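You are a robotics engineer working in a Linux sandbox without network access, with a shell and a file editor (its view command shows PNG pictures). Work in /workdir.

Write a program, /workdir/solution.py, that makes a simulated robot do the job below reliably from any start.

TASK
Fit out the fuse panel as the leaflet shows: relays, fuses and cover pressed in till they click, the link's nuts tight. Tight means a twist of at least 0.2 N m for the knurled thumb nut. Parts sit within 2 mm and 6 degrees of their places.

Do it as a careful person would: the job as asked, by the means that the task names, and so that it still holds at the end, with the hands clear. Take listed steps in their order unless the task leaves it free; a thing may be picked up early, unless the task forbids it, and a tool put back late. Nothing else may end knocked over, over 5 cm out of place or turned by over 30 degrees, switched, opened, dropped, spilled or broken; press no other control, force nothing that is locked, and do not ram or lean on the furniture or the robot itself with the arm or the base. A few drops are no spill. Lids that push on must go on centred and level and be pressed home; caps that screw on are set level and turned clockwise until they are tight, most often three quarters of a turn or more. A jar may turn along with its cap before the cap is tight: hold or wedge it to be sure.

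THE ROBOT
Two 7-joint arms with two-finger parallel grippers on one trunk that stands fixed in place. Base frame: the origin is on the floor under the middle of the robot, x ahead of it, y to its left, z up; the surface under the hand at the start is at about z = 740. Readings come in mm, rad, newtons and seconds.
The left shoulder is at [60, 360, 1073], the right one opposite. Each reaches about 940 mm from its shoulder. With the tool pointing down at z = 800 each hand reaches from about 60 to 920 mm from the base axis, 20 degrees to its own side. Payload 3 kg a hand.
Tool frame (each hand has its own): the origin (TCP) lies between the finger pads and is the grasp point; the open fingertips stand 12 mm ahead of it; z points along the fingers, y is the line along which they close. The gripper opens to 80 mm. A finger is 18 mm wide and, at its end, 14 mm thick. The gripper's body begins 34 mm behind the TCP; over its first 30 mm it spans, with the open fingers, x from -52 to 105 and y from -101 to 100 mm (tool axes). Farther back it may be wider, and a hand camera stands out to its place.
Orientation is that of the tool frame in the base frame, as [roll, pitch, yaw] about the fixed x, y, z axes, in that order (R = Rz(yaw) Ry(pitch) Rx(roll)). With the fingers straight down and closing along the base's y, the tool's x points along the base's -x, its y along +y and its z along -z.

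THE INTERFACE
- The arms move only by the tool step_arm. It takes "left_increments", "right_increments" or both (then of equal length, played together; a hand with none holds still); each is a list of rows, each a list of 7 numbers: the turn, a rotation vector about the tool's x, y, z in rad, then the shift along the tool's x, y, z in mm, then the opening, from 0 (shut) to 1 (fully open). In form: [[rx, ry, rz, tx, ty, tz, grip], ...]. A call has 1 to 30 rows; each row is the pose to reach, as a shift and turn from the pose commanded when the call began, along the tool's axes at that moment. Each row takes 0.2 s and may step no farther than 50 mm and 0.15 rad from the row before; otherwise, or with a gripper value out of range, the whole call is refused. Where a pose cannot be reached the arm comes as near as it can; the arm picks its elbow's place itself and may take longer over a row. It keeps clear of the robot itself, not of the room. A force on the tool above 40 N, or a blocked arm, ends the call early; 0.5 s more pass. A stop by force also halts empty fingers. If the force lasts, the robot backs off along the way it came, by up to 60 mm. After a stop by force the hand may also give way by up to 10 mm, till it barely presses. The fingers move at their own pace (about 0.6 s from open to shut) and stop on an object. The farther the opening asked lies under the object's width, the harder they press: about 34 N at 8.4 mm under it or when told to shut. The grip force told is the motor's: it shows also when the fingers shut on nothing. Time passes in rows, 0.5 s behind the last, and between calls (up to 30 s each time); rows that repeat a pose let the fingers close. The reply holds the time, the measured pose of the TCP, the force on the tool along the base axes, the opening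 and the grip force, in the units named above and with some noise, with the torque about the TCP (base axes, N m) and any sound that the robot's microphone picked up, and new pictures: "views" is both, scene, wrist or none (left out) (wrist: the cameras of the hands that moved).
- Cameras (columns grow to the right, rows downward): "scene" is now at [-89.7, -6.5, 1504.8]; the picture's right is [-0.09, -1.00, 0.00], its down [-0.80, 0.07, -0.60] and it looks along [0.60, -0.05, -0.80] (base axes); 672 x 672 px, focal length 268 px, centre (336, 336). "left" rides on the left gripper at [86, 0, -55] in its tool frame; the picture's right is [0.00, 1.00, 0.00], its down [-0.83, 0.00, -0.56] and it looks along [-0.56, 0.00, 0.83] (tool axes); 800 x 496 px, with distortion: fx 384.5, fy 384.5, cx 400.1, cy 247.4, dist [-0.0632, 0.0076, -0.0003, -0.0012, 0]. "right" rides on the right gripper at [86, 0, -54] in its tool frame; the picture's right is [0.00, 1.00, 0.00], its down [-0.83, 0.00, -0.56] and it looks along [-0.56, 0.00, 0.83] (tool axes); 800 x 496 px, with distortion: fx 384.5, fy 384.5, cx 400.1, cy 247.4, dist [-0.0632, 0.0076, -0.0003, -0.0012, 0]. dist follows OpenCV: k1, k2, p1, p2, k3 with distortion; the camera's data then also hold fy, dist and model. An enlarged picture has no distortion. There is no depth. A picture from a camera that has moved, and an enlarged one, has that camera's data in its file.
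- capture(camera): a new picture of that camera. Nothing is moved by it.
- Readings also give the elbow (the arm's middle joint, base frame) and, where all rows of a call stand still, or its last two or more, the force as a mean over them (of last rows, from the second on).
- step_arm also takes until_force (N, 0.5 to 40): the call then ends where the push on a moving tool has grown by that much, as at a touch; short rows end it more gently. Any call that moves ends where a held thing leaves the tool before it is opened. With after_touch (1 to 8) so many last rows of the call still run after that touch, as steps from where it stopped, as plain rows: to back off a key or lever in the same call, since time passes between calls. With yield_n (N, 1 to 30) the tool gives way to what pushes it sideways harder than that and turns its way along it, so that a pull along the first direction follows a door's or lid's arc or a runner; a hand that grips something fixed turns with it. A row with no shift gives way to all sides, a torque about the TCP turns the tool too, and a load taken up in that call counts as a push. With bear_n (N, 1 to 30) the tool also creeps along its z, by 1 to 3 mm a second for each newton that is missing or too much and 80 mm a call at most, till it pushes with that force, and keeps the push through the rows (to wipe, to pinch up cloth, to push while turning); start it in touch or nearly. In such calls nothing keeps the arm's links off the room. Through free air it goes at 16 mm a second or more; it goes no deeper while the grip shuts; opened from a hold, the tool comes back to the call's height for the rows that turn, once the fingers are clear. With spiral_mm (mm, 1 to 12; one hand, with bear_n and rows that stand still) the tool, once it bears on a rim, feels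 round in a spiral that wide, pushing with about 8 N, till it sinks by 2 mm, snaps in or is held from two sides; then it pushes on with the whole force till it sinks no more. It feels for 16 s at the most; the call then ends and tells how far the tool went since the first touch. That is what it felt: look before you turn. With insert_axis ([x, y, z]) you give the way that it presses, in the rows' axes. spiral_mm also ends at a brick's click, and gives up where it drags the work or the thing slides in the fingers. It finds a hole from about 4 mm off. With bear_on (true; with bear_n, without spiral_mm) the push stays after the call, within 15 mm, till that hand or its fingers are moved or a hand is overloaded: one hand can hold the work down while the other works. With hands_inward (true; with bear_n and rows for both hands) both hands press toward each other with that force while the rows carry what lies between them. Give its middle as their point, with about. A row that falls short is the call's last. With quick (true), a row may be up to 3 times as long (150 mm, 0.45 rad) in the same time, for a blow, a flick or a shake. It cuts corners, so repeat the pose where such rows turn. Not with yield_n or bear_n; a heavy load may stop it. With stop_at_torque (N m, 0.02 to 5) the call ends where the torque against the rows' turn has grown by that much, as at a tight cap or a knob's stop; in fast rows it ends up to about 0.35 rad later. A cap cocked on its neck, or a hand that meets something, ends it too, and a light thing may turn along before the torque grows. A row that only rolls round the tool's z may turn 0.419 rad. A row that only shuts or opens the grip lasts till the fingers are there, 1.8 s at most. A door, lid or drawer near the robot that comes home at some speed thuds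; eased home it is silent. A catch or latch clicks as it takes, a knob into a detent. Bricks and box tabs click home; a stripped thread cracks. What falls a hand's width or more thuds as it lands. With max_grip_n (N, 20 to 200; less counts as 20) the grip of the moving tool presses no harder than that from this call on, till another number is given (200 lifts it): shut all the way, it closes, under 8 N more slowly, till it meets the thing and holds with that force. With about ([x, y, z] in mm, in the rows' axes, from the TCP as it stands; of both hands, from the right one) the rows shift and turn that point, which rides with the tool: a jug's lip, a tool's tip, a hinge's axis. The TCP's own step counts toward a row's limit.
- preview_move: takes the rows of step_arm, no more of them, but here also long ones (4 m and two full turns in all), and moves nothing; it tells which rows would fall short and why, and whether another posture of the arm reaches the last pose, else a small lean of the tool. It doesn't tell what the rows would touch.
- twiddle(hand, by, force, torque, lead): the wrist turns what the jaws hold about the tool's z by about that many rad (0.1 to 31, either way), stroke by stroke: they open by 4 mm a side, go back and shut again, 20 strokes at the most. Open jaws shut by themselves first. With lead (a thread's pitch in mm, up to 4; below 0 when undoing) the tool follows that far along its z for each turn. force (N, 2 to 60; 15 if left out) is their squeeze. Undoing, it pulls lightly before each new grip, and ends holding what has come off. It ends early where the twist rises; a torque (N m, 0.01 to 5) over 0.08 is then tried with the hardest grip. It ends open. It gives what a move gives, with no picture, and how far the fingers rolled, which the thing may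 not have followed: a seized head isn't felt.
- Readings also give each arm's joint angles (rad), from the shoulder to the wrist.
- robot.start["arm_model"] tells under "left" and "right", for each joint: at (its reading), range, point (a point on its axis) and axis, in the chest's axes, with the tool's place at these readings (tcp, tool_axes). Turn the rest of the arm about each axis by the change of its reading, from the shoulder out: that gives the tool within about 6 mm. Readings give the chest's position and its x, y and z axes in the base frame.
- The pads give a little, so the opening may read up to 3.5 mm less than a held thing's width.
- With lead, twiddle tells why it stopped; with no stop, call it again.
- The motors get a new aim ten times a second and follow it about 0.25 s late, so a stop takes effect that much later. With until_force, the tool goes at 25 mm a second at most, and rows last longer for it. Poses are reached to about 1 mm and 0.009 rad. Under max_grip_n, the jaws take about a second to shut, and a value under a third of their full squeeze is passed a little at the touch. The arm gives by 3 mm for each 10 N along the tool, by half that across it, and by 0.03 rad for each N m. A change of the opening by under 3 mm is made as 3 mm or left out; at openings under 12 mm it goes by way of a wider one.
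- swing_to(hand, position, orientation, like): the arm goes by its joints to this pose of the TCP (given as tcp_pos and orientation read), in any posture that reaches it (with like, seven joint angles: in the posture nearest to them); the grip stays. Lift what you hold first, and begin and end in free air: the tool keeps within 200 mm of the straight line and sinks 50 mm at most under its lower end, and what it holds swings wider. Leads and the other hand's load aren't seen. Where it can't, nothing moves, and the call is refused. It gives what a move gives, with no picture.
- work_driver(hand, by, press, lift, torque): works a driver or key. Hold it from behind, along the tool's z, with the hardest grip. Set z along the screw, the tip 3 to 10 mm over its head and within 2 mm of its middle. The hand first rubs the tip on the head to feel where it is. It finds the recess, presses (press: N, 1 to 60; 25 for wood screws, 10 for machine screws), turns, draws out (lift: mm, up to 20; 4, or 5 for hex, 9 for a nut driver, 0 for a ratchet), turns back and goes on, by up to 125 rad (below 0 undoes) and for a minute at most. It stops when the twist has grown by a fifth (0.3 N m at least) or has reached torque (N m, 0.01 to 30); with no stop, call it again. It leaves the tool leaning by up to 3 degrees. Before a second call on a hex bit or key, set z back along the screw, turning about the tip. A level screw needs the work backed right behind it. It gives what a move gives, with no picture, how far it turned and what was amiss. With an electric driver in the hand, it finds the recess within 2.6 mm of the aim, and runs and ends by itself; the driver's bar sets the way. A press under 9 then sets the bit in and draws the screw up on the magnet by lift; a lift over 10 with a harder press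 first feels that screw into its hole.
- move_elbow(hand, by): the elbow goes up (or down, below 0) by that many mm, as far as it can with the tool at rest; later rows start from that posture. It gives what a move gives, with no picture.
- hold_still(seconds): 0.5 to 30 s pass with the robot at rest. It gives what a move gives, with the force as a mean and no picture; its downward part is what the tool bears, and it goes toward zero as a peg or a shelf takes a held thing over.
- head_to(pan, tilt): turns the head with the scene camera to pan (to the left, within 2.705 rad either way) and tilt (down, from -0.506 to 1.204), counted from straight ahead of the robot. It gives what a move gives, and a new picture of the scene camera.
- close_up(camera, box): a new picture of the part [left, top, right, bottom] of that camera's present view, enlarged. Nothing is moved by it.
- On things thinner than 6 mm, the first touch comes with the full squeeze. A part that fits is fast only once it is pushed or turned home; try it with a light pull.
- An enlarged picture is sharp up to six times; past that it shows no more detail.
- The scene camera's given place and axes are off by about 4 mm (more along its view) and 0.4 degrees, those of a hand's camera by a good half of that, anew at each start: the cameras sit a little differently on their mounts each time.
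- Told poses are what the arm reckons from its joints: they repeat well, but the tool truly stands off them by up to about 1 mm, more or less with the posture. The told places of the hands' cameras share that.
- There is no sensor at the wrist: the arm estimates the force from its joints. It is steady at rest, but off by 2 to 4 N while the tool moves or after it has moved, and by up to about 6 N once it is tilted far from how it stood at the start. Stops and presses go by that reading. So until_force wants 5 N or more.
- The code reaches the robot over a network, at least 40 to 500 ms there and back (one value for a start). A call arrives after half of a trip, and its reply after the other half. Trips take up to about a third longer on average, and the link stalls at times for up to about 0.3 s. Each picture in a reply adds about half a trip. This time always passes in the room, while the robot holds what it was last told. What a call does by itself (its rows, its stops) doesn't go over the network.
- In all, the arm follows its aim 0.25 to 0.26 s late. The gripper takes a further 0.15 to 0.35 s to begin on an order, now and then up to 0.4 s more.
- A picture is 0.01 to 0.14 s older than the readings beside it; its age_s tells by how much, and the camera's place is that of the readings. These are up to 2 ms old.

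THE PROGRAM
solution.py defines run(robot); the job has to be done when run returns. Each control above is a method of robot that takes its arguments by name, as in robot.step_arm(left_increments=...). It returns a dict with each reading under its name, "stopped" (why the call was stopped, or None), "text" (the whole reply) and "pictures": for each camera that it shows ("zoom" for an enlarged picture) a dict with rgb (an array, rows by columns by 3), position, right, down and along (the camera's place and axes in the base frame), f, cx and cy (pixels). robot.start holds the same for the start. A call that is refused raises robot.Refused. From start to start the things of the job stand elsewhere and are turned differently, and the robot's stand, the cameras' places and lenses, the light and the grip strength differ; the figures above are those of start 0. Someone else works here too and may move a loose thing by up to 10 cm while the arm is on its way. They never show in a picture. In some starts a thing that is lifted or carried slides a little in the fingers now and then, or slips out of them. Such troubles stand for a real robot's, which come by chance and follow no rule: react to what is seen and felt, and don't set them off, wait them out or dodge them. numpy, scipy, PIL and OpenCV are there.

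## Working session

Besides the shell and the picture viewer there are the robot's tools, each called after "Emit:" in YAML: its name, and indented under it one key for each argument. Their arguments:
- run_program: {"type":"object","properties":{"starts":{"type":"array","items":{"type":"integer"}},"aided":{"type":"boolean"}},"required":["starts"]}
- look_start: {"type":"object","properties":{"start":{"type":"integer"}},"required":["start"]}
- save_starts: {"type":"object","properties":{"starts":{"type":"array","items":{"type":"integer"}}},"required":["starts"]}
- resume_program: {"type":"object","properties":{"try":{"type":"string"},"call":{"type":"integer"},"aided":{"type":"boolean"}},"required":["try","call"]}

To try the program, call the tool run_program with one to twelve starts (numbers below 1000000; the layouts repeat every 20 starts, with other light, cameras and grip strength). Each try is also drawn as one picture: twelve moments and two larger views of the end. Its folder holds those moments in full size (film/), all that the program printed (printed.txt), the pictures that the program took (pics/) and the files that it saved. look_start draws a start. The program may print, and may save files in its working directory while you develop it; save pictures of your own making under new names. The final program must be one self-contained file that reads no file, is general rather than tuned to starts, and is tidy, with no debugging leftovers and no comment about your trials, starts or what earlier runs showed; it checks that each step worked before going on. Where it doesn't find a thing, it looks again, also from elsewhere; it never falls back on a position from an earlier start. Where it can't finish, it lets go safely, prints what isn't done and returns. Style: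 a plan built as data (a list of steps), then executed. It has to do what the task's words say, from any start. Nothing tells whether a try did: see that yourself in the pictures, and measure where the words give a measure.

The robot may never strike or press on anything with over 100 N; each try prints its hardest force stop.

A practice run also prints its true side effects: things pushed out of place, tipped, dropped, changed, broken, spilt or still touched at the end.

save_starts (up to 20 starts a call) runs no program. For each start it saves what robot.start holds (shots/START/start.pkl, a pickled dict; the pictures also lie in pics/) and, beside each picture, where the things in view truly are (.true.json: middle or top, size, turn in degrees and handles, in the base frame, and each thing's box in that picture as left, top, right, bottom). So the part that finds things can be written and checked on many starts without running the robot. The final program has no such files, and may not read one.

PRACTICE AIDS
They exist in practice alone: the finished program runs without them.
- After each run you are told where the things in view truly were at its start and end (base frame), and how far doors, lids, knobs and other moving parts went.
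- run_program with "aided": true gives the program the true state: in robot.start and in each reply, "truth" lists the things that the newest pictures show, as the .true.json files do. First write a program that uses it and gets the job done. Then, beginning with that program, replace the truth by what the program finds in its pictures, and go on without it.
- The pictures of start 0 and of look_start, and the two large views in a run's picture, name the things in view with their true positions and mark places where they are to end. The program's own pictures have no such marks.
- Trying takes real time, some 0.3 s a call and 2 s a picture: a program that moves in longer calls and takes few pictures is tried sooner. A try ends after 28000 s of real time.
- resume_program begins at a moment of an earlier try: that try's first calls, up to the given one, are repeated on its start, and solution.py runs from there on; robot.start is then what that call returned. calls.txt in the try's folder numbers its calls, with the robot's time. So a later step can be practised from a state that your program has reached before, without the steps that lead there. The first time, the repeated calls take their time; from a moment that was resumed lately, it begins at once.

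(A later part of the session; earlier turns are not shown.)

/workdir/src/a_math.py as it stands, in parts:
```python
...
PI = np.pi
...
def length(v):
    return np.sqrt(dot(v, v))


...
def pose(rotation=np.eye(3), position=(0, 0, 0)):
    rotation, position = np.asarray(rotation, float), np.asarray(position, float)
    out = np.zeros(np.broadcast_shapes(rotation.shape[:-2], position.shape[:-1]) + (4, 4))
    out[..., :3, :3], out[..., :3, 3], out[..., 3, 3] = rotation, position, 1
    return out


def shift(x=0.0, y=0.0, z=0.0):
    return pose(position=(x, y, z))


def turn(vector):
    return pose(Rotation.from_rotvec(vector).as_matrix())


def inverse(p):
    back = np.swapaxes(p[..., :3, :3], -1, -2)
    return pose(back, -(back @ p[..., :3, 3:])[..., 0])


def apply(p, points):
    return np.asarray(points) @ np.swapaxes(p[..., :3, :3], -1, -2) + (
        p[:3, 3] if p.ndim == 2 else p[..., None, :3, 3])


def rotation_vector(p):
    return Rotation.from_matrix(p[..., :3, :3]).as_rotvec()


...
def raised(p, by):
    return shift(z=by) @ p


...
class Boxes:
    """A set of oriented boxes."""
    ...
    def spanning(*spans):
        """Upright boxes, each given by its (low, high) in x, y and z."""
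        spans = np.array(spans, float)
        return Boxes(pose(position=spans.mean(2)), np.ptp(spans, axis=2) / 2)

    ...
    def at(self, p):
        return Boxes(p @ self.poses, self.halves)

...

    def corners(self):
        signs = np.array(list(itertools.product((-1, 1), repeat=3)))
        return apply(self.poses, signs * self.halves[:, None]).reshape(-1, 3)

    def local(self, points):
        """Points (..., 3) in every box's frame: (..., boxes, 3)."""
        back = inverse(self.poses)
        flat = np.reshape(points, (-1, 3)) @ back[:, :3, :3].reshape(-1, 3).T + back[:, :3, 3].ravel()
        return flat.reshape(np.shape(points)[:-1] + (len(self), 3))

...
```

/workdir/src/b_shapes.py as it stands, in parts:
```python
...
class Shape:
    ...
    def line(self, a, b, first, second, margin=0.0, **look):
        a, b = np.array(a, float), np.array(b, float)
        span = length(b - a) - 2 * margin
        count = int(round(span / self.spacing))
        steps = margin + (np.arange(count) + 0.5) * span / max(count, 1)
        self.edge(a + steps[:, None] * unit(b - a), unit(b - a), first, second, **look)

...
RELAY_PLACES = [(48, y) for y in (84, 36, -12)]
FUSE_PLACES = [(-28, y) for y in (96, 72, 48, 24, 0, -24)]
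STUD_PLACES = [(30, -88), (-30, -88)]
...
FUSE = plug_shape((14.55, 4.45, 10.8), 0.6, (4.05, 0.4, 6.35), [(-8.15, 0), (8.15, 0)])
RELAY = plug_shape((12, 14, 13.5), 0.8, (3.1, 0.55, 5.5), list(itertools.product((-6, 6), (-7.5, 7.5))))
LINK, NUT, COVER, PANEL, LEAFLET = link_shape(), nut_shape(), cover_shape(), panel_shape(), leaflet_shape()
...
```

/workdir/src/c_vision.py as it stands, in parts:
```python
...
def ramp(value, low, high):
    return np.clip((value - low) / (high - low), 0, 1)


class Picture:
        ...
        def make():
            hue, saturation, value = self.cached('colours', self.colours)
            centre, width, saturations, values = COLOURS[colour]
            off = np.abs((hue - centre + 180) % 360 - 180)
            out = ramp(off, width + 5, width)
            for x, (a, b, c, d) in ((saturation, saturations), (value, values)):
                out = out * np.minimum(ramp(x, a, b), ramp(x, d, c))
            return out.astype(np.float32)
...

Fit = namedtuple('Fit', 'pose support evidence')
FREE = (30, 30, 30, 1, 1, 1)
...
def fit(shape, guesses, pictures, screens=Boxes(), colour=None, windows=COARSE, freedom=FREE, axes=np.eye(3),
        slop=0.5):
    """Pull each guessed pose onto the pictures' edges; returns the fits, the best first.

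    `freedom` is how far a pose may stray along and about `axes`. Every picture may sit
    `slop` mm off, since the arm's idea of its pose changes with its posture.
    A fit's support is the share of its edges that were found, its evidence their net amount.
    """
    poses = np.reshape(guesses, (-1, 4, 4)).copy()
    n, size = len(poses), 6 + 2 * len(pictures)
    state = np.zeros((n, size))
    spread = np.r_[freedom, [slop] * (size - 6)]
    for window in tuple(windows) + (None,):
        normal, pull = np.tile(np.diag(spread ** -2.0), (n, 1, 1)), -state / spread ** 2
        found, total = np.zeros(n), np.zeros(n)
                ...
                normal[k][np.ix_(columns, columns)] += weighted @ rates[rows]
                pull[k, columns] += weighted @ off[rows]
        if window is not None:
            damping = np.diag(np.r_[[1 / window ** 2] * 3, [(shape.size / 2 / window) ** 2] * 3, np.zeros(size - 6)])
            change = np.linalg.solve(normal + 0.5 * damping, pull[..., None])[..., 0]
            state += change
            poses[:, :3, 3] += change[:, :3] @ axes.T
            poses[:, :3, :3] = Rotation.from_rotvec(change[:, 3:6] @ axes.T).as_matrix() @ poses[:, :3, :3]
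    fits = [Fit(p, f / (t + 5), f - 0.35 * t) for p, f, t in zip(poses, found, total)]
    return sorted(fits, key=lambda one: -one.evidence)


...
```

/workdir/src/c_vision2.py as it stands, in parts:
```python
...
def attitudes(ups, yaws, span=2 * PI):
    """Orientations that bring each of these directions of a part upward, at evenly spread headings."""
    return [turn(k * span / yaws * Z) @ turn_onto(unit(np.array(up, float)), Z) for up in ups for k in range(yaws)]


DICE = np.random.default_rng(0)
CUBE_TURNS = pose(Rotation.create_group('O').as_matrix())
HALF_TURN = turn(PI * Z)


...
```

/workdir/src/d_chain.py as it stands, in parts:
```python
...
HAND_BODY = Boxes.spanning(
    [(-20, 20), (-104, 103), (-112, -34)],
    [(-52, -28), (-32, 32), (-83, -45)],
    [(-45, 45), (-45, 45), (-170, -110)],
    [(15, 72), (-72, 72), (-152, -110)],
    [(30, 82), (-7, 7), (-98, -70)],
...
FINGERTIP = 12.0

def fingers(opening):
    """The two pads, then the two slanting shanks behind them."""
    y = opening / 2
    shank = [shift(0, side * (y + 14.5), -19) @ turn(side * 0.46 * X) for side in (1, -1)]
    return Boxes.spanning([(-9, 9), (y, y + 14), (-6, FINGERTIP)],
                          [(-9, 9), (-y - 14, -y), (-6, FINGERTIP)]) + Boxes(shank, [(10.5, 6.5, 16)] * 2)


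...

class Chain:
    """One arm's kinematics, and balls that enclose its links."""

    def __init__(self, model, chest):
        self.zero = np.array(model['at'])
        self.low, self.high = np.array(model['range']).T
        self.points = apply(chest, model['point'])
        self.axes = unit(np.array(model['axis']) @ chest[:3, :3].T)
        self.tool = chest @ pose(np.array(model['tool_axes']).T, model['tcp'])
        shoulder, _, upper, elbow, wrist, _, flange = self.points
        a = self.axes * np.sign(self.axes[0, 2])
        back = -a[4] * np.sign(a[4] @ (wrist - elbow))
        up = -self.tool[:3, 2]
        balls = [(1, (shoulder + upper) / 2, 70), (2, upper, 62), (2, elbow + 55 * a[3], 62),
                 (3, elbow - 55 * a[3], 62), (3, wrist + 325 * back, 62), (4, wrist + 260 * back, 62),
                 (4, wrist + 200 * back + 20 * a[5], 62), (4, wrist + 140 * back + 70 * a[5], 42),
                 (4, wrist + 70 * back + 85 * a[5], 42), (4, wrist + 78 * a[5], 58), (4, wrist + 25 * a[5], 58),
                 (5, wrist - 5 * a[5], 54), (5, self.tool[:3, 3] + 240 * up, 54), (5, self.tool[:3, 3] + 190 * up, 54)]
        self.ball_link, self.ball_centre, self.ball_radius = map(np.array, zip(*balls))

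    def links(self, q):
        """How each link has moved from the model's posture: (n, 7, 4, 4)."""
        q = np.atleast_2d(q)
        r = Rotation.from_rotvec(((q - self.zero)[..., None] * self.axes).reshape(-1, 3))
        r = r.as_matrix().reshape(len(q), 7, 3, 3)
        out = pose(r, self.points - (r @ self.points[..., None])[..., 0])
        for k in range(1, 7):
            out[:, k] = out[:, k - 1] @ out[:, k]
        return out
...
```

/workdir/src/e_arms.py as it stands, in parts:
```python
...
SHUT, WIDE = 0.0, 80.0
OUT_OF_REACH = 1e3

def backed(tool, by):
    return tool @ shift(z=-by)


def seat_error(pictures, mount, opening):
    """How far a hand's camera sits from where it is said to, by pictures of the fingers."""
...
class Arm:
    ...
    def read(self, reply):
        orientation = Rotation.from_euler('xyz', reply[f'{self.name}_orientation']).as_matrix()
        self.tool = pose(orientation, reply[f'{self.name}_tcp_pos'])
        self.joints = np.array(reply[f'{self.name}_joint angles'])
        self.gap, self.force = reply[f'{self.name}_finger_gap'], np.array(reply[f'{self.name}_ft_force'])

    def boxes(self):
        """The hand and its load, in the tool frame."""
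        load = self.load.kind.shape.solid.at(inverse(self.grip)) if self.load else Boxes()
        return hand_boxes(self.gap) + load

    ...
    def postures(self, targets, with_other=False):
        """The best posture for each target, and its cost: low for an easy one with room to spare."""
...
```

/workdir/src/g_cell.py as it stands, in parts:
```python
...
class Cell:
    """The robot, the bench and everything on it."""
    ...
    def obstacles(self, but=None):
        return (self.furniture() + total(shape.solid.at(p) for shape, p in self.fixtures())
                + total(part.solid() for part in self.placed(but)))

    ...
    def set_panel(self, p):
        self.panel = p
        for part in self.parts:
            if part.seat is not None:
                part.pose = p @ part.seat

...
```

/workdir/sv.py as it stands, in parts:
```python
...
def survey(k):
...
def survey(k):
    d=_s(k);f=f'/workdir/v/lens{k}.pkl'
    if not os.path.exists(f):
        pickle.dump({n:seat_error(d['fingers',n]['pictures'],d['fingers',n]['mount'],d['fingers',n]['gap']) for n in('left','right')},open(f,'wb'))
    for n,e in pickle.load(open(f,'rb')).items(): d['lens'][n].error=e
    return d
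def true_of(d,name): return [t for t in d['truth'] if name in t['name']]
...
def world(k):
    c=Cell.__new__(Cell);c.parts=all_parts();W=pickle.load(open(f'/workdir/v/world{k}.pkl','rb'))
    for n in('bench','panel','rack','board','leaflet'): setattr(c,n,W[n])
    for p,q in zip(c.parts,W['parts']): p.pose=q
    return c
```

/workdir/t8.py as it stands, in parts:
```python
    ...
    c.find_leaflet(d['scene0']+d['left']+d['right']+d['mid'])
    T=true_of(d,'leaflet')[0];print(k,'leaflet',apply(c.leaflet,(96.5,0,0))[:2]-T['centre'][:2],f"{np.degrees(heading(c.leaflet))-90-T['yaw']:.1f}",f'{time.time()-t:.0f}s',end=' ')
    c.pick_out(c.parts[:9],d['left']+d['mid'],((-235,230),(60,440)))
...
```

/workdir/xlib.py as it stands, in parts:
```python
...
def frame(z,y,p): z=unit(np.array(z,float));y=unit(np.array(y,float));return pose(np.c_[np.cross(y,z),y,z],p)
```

View /workdir/v/a.png

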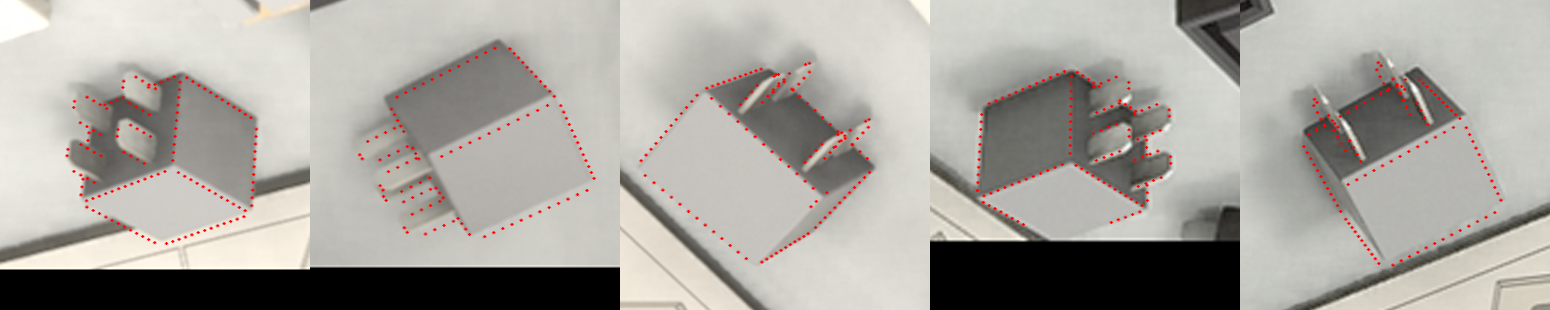

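```bash
cd /workdir
python - <<'E'
s=open('/workdir/src/d_chain.py').read()
a=s.index("def fingers");b=s.index("class Chain")
s=s[:a]+'''def finger(stroke=0.0):
    """A pad and its slanting shank, in a frame on the pad's face; wider by the stroke that they make."""
    shank = Boxes(shift(0, 14.5 + stroke / 2, -19) @ turn(0.46 * X), (10.5, 6.5 + stroke / 2, 16))
    return Boxes.spanning([(-8.8, 8.8), (0, 14.6 + stroke), (-5.5, FINGERTIP)]) + shank


def fingers(opening, stroke=0.0):
    one = finger(stroke).at(shift(y=opening / 2))
    return one + one.at(HALF_TURN)


def hand_boxes(opening, stroke=0.0):
    return fingers(opening, stroke) + HAND_BODY


'''+s[b:]
s=s.replace('''        self.ball_link, self.ball_centre, self.ball_radius = map(np.array, zip(*balls))
''','''        self.ball_link, self.ball_centre, self.ball_radius = map(np.array, zip(*balls))
        self.shoulder, self.wrist = shoulder, apply(inverse(self.tool), wrist)
        stretched = np.where(np.arange(7) == 3, 0.62, self.zero)
        self.span = length(apply(self.links(stretched)[0, 4], wrist) - shoulder)

    def spare_reach(self, tools):
        """By how much the arm is longer than these tool poses need."""
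        shoulder = apply(inverse(tools), self.shoulder[None])[..., 0, :]
        return self.span - np.hypot(length(shoulder[..., :2]) - length(self.wrist[:2]), shoulder[..., 2] - self.wrist[2])
''')
open('/workdir/src/d_chain.py','w').write(s)
s=open('/workdir/src/a_math.py').read()
s=s.replace('''def shift(x=0.0, y=0.0, z=0.0):
    return pose(position=(x, y, z))
''','''def shift(x=0.0, y=0.0, z=0.0):
    return pose(position=np.stack(np.broadcast_arrays(x, y, z), -1))
''')
s=s.replace('''def turn(vector):
    return pose(Rotation.from_rotvec(vector).as_matrix())
''','''def turn(vector):
    return pose(Rotation.from_rotvec(vector).as_matrix())


def turns(angles, axis):
    return turn(np.multiply.outer(angles, axis))


HALF_TURN = turn(PI * Z)
''')
s=s.replace('''    def corners(self):''','''    def near(self, point, reach):
        return self[length(np.maximum(np.abs(self.local(point)) - self.halves, 0)) < reach]

    def corners(self):''')
open('/workdir/src/a_math.py','w').write(s)
s=open('/workdir/src/c_vision2.py').read()
s=s.replace("HALF_TURN = turn(PI * Z)\n","")
open('/workdir/src/c_vision2.py','w').write(s)
s=open('/workdir/src/c_vision.py').read()
s=s.replace("Fit = namedtuple('Fit', 'pose support evidence')","Fit = namedtuple('Fit', 'pose support evidence amount')").replace("f - 0.35 * t) for","f - 0.35 * t, t) for")
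s=s.replace("A fit's support is the share of its edges that were found, its evidence their net amount.","A fit's amount is how much of its edges should show, its support the share of them\n    that was found, and its evidence what speaks for it less what speaks against it.")
open('/workdir/src/c_vision.py','w').write(s)
E
cat > src/f_kinds.py <<'E'
# ---------------------------------------------------------------- the kinds of part

class Handle:
    """Two opposite faces by which a part can be held. In its frame y is the closing line and z points down."""

    def __init__(self, axis, width, face, centre=(0, 0, 0), cost=0.0, overlaps=(), avoid=Boxes(), grit=1.0):
        down = Y if axis is Z else -Z
        self.frame = pose(np.c_[np.cross(axis, down), axis, down], centre)
        self.width, self.face, self.cost, self.overlaps, self.avoid = width, face, cost, overlaps, avoid
        self.round = face[0] == 0
        xs, zs = ((np.arange(n) + 0.5 - n / 2) * 2 * half / n for half in face for n in [int(half) + 1])
        self.sides = [apply(self.frame, list(itertools.product(xs, [y], zs)))
                      for y in ((0,) if self.round else (width / 2, -width / 2))]
        self.weight = grit * max(2 * face[0], 1) * 2 * face[1] / len(self.sides[0])

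    def contact(self, grips):
        """How many mm2 of the faces lie well on the pads, for tool poses in the part's frame."""
        areas = []
        for side in self.sides:
            x, _, z = np.moveaxis(apply(inverse(grips), side), -1, 0)
            areas.append((ramp(np.abs(x), 9, 7) * ramp(z, FINGERTIP, FINGERTIP - 2) * ramp(z, -5, -3)).sum(-1))
        return self.weight * np.min(areas, axis=0)

    def from_above(self, tilts):
        """Grips on the top of the part."""
        return np.array([self.frame @ shift(z=-self.face[1]) @ turn(tilt * Y) @ shift(z=overlap - FINGERTIP) @ way
                         for tilt in tilts for overlap in self.overlaps for way in (np.eye(4), HALF_TURN)])


class Kind:
    """One kind of part: how it looks and lies, how it is held, and how it goes into its seat."""

    def __init__(self, name, shape, body, attitudes, lookalikes, handles, rests, twins, tilts, hover, entered):
        self.name, self.shape = name, shape
        self.body = np.array(body)  # half the size of the coloured body
        self.attitudes, self.lookalikes = attitudes, lookalikes  # where recognition starts, and what it may confuse
        self.handles = handles
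        self.rests = rests  # which of its directions may point up when it is put down; the first is the best
        self.twins = turns(np.arange(twins) * 2 * PI / twins, Z)  # turns that leave it as it is
        self.tilts = tilts  # how the hand may lean while fitting it
        self.hover = hover  # height over its seat at which it is just clear of the panel
        self.entered = entered  # height over its seat under which it is surely in its opening


TIPPED = [(0.5, 1, 0), (-0.5, 1, 0), (0, 1, 0.5), (0, 1, -0.5)]
LEANS = (0, 0.25, -0.25, 0.5, -0.5)
FUSE_KIND = Kind(
    'fuse', FUSE, (14.55, 4.45, 10.8), attitudes([X, Y, Z, (0, 1, 1.3), (1.3, 1, 0)] + TIPPED, 8, PI), CUBE_TURNS,
    handles=[Handle(X, 29.1, (4.45, 10.8), overlaps=(7.5, 10, 12.5), grit=1.3), Handle(Y, 8.9, (14.55, 10.8), cost=0.3),
             Handle(Z, 34.3, (7, 0.4), (0, 0, -6.35), cost=1.5, grit=5.5)],
    rests=(Y, -Y), twins=2, tilts=LEANS, hover=24, entered=9.5)
RELAY_KIND = Kind(
    'relay', RELAY, (12, 14, 13.5), attitudes([X, Y, Z, (1, 1, 1)] + TIPPED, 8, PI), CUBE_TURNS,
    handles=[Handle(Y, 28, (12, 13.5), overlaps=(8, 12, 16)), Handle(X, 24, (14, 13.5), overlaps=(8, 12, 16)),
             Handle(Z, 38, (7, 7), (0, 0, -5.5), cost=1.2, grit=0.4)],
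    rests=(Z, X, -X, Y, -Y), twins=2, tilts=LEANS, hover=21, entered=3.8)
NUT_KIND = Kind(
    'thumb nut', NUT, (9, 9, 5),
    attitudes([Z, -Z], 4) + attitudes([X, (1, 0, 0.6), (1, 0, -0.6), (1, 0, 2), (1, 0, -2)], 12), [turn(PI * X)],
    handles=[Handle(X, 25.6, (0, 5), overlaps=(8,), grit=14),
             Handle(X, 14, (0, 6), (0, 0, -11), cost=0.2, avoid=NUT.solid[:6], grit=12),
             Handle(Z, 22, (5, 5), (0, 0, -6), cost=1.0)],
    rests=(Z, -Z), twins=12, tilts=(0,), hover=12, entered=7)
LINK_KIND = Kind(
    'battery link', LINK, (6.9, 9.4, 5), attitudes([Z, -Z, Y, (0.25, 0, 1), (-0.25, 0, 1)], 18, PI),
    [turn(k * PI / 2 * X) for k in range(4)],
    handles=[Handle(Y, 18.9, (6.9, 6.5), (0, 0, -1.5), overlaps=(7, 10)),
             Handle(X, 13.8, (9.4, 5), cost=0.6, overlaps=(7.5,), avoid=LINK.solid[:1]),
             Handle(Y, 18, (38, 1.5), (0, 0, -6.5), cost=1.5, grit=1.5)],
    rests=(Z,), twins=2, tilts=LEANS, hover=15, entered=6)
COVER_KIND = Kind(
    'cover', COVER, (22.2, 75, 14.6), [], [],
    handles=[Handle(X, 44.4, (14, 14.6), overlaps=(10, 16)), Handle(X, 44.4, (60, 14.6), cost=2.0),
             Handle(Z, 29.2, (20, 60), cost=2.0)],
    rests=(Z, X, -X), twins=1, tilts=LEANS, hover=29, entered=6.5)


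class Part:
    """A part: where it lies (None in a hand or when that is not known), and its seat in the panel once fitted."""

    def __init__(self, kind, colour):
        self.kind, self.colour = kind, colour
        self.pose = self.seat = self.last_seen = None
        self.mishaps = []

    def __str__(self):
        return f'{self.colour} {self.kind.name}'

    def solid(self):
        return self.kind.shape.solid.at(self.pose)

    def lose(self, where):
        self.pose, self.seat, self.last_seen, self.mishaps = None, None, where, []


E
cat > src/h_grasp.py <<'E'
# ---------------------------------------------------------------- choosing grips

# Every choice is the one of least cost. A cost of BARRED or more rules a choice out.
Grasp = namedtuple('Grasp', 'cost arm part handle genes tool opening joints')
RELEASE = 3.5  # how far each finger opens to let go
TAKING = 5.0  # how far each finger of the hand that takes a part over keeps from it
HANDOVER_COST, DETOUR_COST, LONG_DETOUR_COST = 1.5, 4.0, 7.0


def penalty(value, good, least, weight=1.0):
    """Nothing for a good value, more and more toward the least that will do, and BARRED under that."""
    short = (good - value) / (good - least)
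    return weight * np.maximum(short, 0) ** 2 + BARRED * (short > 1)


def tilt_of(tools):
    return np.arccos(np.clip(-tools[..., 2, 2], -1, 1))


def lowered(boxes):
    """Touching something from above does little harm, so the fingers may come closer that way."""
    return boxes.at(shift(z=-1.5))


class Errand:
    """What it costs to bring a part to its seat from any grip on it."""

    def __init__(self, cell, kind, seat):
        self.cell, self.kind = cell, kind
        self.seats = cell.panel @ seat @ kind.twins
        self.things = lowered(cell.obstacles().near(self.seats[0, :3, 3], 300))
        self.finals = {arm: self.final_grips(arm) for arm in cell.arms}

    def fitting(self, arm, handle, grips):
        """The cost of fitting the part with each grip, for each of the seat's twins."""
        cost = np.full((len(grips), len(self.seats)), 2.0 * BARRED)
        tilt = tilt_of(grips)
        grip_cost = (penalty(-tilt, 0, -max(self.kind.tilts) - 0.09, 1.5) + penalty(handle.contact(grips), 130, 45, 1.5)
                     + handle.cost)
        if handle.round:
            grip_cost += penalty(-np.abs(inverse(grips)[:, 0, 3]), 0, -1.3)
        possible = np.nonzero((grip_cost < BARRED) & bool(handle.overlaps))[0]
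        if len(possible):
            tools = (self.seats[None] @ grips[possible, None]).reshape(-1, 4, 4)
            gap = hand_boxes(handle.width, RELEASE).gaps(self.things, tools, far=5).min(1)
            reach = np.minimum(*(arm.chain.spare_reach(raised(tools, z)) for z in (0, 50)))
            cost[possible] = grip_cost[possible, None] + (penalty(gap, 4, 1) + penalty(reach, 30, 0, 1.5)).reshape(
                len(possible), -1)
        return cost

    def best_seat(self, arm, handle, grip):
        """The cost of fitting the part with this grip, the twin to use, and the arm's posture there."""
        joints, cost = arm.postures(self.seats @ grip)
        cost += self.fitting(arm, handle, grip[None])[0]
        return cost.min(), cost.argmin(), joints[cost.argmin()]

    def final_grips(self, arm):
        """The grips from above: (cost of fitting the part, handle, grip), the cheapest first."""
        found = []
        for handle in self.kind.handles:
            if handle.overlaps:
                grips = handle.from_above(self.kind.tilts)
                if handle.round:
                    grips = self.kind.twins[:, None] @ grips[:1]
                grips = grips.reshape(-1, 4, 4)
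                cost = self.fitting(arm, handle, grips)
                within = cost < BARRED
                if within.any():
                    cost[within] += arm.postures((self.seats[None] @ grips[:, None])[within])[1]
                found += [(value, handle, grip) for value, grip in zip(cost.min(1), grips)]
        return sorted(found, key=lambda final: final[0])

    def handover(self, handle, grips, final, backs=(0,)):
        """The cost of taking the part with a final grip from a hand that holds it with these grips."""
        _, theirs, grip = final
        taker = hand_boxes(theirs.width, TAKING).at(grip)
        giver = hand_boxes(handle.width, RELEASE)
        pairs = [(back, 0) for back in backs] + [(0, back) for back in backs[1:]]
        gap = np.min([giver.gaps(taker.at(grip @ shift(z=-b) @ inverse(grip)), backed(grips, a), far=5).min(1)
                      for a, b in pairs], axis=0)
        angle = np.arccos(np.clip(grips[:, :3, 2] @ grip[:3, 2], -1, 1))
        return HANDOVER_COST + penalty(gap, 5, 1.5, 1.5) + penalty(angle, 1.4, 0.95) + 0.3 * ramp(angle, 2.3, PI)

    def takeovers(self, arm):
        """The final grips worth offering to this arm, each with what remains to be paid after it."""
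        able = [final for final in self.finals[arm] if final[0] < BARRED]
        if able or not np.array_equal(self.kind.rests[0], Z):
            return able[:24]
        return [(DETOUR_COST, handle, grip) for _, handle, grip in self.finals[arm] if tilt_of(grip) < 0.3][:12]

    def onward(self, arm, handle, grips):
        """The cost of the rest of the way, once the part is held with these grips."""
        cost = np.minimum(self.fitting(arm, handle, grips).min(1), LONG_DETOUR_COST)
        if np.array_equal(self.kind.rests[0], Z):
            foot = self.kind.shape.solid.corners()[:, 2].min()
            above = apply(grips, hand_boxes(handle.width, RELEASE).corners())[..., 2].min(1) - foot
            cost = np.minimum(cost, DETOUR_COST + penalty(above, 8, 1) + tilt_of(grips))
        for final in self.takeovers(arm.other):
            open_to = cost > final[0] + HANDOVER_COST
            if open_to.any():
                cost[open_to] = np.minimum(cost[open_to], final[0] + self.handover(handle, grips[open_to], final))
        return cost


class GraspSearch:
    """Breeds ways to pick a part up by one of its handles.

    A way's genes are: the tilt about the closing line, the shifts along the tool's x and z, the turn
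    about a round handle, which side the camera is on, two small turns and a shift away from the
    square grip, and the room between each finger and the part.
    """
    SPREAD = np.array([0.25, 2.5, 2.5, 0.3, 0, 0.07, 0.07, 0.8, 1.0])

    def __init__(self, errand, arm, part, handle):
        self.errand, self.arm, self.part, self.handle = errand, arm, part, handle
        near = errand.cell.obstacles(but=part).near(part.pose[:3, 3], 330)
        self.things = lowered(near + handle.avoid.at(part.pose))
        self.own = part.solid()

    def first_genes(self, count):
        size = max(self.handle.face)
        genes = DICE.uniform([-PI, -size - 4, -size - 12, -PI, 0, 0, 0, 0, 2],
                             [PI, size + 4, size + 2, PI, 2, 0, 0, 0, 7], (count, 9))
        genes[:, 3] *= self.handle.round
        genes[:, 4] = genes[:, 4] // 1
        genes[:, 5:7] = DICE.normal(0, 0.15, (count, 2)) * (DICE.random((count, 1)) < 0.4)
        return genes

    def offspring(self, parents, count, scale):
        genes = parents[DICE.integers(len(parents), size=count)]
        genes = genes + DICE.normal(size=genes.shape) * self.SPREAD * scale * (DICE.random(genes.shape) < 0.5)
        genes[:, 5:8] *= DICE.random((count, 3)) > 0.15
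        genes[:, 3] *= self.handle.round
        genes[:, 8] = genes[:, 8].clip(1.5, 8)
        return np.r_[parents, genes]

    def poses(self, genes):
        """The square grips in the part's frame, and the poses that the tool really takes."""
        tilt, x, z, spin, flip, lean, twist, y, _ = genes.T
        grips = turns(spin, Z) @ self.handle.frame @ turns(tilt, Y) @ shift(x, 0, z) @ turns(flip * PI, Z)
        return grips, self.part.pose @ grips @ shift(0, y, 6) @ turns(lean, X) @ turns(twist, Z) @ shift(z=-6)

    def room(self, tools, openings):
        """How far the hand keeps from other things on its way in, and the open fingers from the part."""
        pads = [tools @ way @ shift(y=y / 2) for way in (np.eye(4), HALF_TURN) for y in (openings, self.handle.width)]
        one = finger()
        gaps = [one.gaps(self.things, p, far=5) for p in pads]
        gaps += [one[:1].gaps(self.things, backed(p, 15), far=5) for p in pads[::2]]
        gaps += [HAND_BODY.gaps(self.things + self.own, backed(tools, by), far=8) - 3 for by in (0, STANDOFF)]
        return np.hstack(gaps).min(1), np.hstack([one.gaps(self.own, p, far=5) for p in pads[::2]]).min(1)

    def rank(self, genes, keep):
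        """The best of these genes with their costs and postures; the dearer tests are run on the better ones only."""
        arm, handle = self.arm, self.handle
        grips, tools = self.poses(genes)
        cost = (handle.cost + penalty(-tilt_of(tools), 0, -1.15, 1.5) + penalty(arm.chain.spare_reach(tools), 30, 0, 1.5)
                + penalty(handle.contact(inverse(self.part.pose) @ tools), 110, 28, 2.5)
                + penalty(-length(genes[:, 5:7]), 0, -0.45, 8) + penalty(-np.abs(genes[:, 7]), 0, -4, 3))
        for tool in self.part.mishaps:
            cost += 3 * ramp(length(rotation_vector(inverse(tool) @ tools)), 0.5, 0.1)
        chosen = np.nonzero(cost < BARRED)[0][:1500]
        if len(chosen):
            others, own = self.room(tools[chosen], handle.width + 2 * genes[chosen, 8])
            cost[chosen] += penalty(others, 4.5, 1.2, 3) + penalty(own, 4.5, 1.2, 2)
            chosen = chosen[np.argsort(cost[chosen])[:8 * keep]]
            cost[chosen] += self.errand.onward(arm, handle, grips[chosen])
            chosen = chosen[np.argsort(cost[chosen])[:2 * keep]]
            joints, strain = arm.postures(tools[chosen])
            cost[chosen] += strain
            best = np.argsort(cost[chosen])[:keep]
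            return [Grasp(cost[k], arm, self.part, handle, genes[k], tools[k], handle.width + 2 * genes[k, 8], q)
                    for k, q in zip(chosen[best], joints[best])]
        return []

    def breed(self, grasps, scales):
        for scale in scales:
            if grasps:
                grasps = self.rank(self.offspring(np.array([grasp.genes for grasp in grasps]), 400, scale), 20)
        return grasps


def best_grasp(errand, parts):
    """The cheapest way to pick up one of these parts, or None."""
    lines = []
    for part, arm in itertools.product(parts, errand.cell.arms):
        for handle in part.kind.handles:
            search = GraspSearch(errand, arm, part, handle)
            lines.append((search, search.breed(search.rank(search.first_genes(12000), 30), [1.2])))
    for count, scales in ((5, (1.0, 0.7)), (2, (0.6, 0.4, 0.25))):
        lines = sorted((line for line in lines if line[1]), key=lambda line: line[1][0].cost)[:count]
        lines = [(search, search.breed(grasps, scales)) for search, grasps in lines]
    return min((grasps[0] for _, grasps in lines if grasps[0].cost < BARRED), key=lambda grasp: grasp.cost, default=None)


E
python - <<'E'
s=open('/workdir/src/e_arms.py').read()
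s=s.replace("OUT_OF_REACH = 1e3","BARRED = 100.0\nSTANDOFF = 45.0").replace("OUT_OF_REACH","BARRED")
open('/workdir/src/e_arms.py','w').write(s)
E
cat >> sv.py <<'E'
class FakeRobot:
    class Refused(Exception): pass
    def __init__(s,k): s.start=pickle.load(open(f'/workdir/shots/{k}/start.pkl','rb'))
def full_world(k):
    w=world(k);c=Cell(FakeRobot(k),w.parts)
    for n in('bench','panel','rack','board','leaflet'): setattr(c,n,getattr(w,n))
    for a in c.arms:
        a.joints=a.postures([a.parking])[0][0];a.tool=a.parking
    return c
SEATS=[shift(x,y,33.5) for x,y in RELAY_PLACES]+[shift(x,y,32.2) for x,y in FUSE_PLACES]+[shift(0,-88,29)]+[shift(x,y,41) for x,y in STUD_PLACES]+[shift(-28,36,33.5)]
E
cat > t9.py <<'E'
exec(open('sv.py').read())
for k in map(int,sys.argv[1:]):
    c=full_world(k);t=time.time();out=[]
    for part,seat in zip(c.parts,SEATS):
        if part.pose is None: out.append('lost');continue
        e=Errand(c,part.kind,seat);g=best_grasp(e,[part])
        if g is None: out.append(f'NONE({part})')
        else:
            s=GraspSearch(e,g.arm,part,g.handle);gr,_=s.poses(g.genes[None]);on=e.onward(g.arm,g.handle,gr)[0];di=e.fitting(g.arm,g.handle,gr).min()
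            o,w=s.room(g.tool[None],np.array([g.opening]))
            out.append(f"{part.colour[:3]}{part.kind.name[0].upper()}:{g.arm.name[0]}{part.kind.handles.index(g.handle)} {'D' if di==on else 'H' if on<DETOUR_COST else 'x' if on<LONG_DETOUR_COST else 'XX'}{on:.1f}+{g.cost-on:.1f}"+(f"[gap{o[0]:.1f}/{w[0]:.1f} a{g.handle.contact(inverse(part.pose)@g.tool):.0f} t{tilt_of(g.tool):.1f} l{length(g.genes[5:7]):.2f}]" if g.cost-on>2 else ''))
        part.seat=seat;c.set_panel(c.panel)
    print(k,*out,f'{time.time()-t:.0f}s');sys.stdout.flush()
E
export OMP_NUM_THREADS=1 OPENBLAS_NUM_THREADS=1; (python t9.py 0 > v/o1.txt 2>&1 &  python t9.py 15 > v/o2.txt 2>&1; wait); cat v/o1.txt v/o2.txt
```

```text
0 blaR:l0 H1.5+0.0 bluR:l0 H1.5+0.0 greR:l0 H1.6+0.3 greF:r0 H2.2+1.0 yelF:r0 H2.2+1.0 redF:l0 D0.0+0.0 yelF:r2 H1.9+6.7[gap3.3/3.9 a42 t0.0 l0.28] oraF:r0 D0.0+0.0 greF:l0 XX7.0+0.0 redB:r0 D0.0+0.0 blaT:r0 D0.0+0.1 blaT:r0 D0.0+0.0 lost 29s
15 NONE(black relay) bluR:l0 H2.6+0.1 greR:l2 x4.4+4.9[gap5.0/4.7 a40 t0.6 l0.03] greF:r2 H2.1+4.0[gap3.3/4.2 a48 t0.0 l0.13] yelF:l0 XX7.0+0.6 redF:l0 D0.4+0.1 lost oraF:l2 H1.9+6.2[gap1.8/1.3 a62 t0.0 l0.00] greF:l0 H2.2+1.1 redB:r0 D0.0+0.1 blaT:r0 D0.0+0.0 blaT:r1 x5.7+0.9 cleC:r0 D0.0+0.0 25s
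```

```bash
cd /workdir && ls && wc -l src/*.py
```

```text
base.py
dbg.py
dev_survey.py
e1.py
e2.py
e3.py
e4.py
e5.py
m1.pkl
m1.py
m2.pkl
m2.py
m3.pkl
m3.py
m4.py
meas.py
pics
runs
sheet.py
shots
solution.py
src
start0
sv.py
t1.py
t2.py
t3.py
t4.py
t5.py
t6.py
t7.py
t8.py
t9.py
truth.py
v
xlib.py
  186 src/a_math.py
  182 src/b_shapes.py
  311 src/c_vision.py
  129 src/c_vision2.py
  122 src/d_chain.py
  255 src/e_arms.py
   95 src/f_kinds.py
  188 src/g_cell.py
  194 src/h_grasp.py
 1662 total
```

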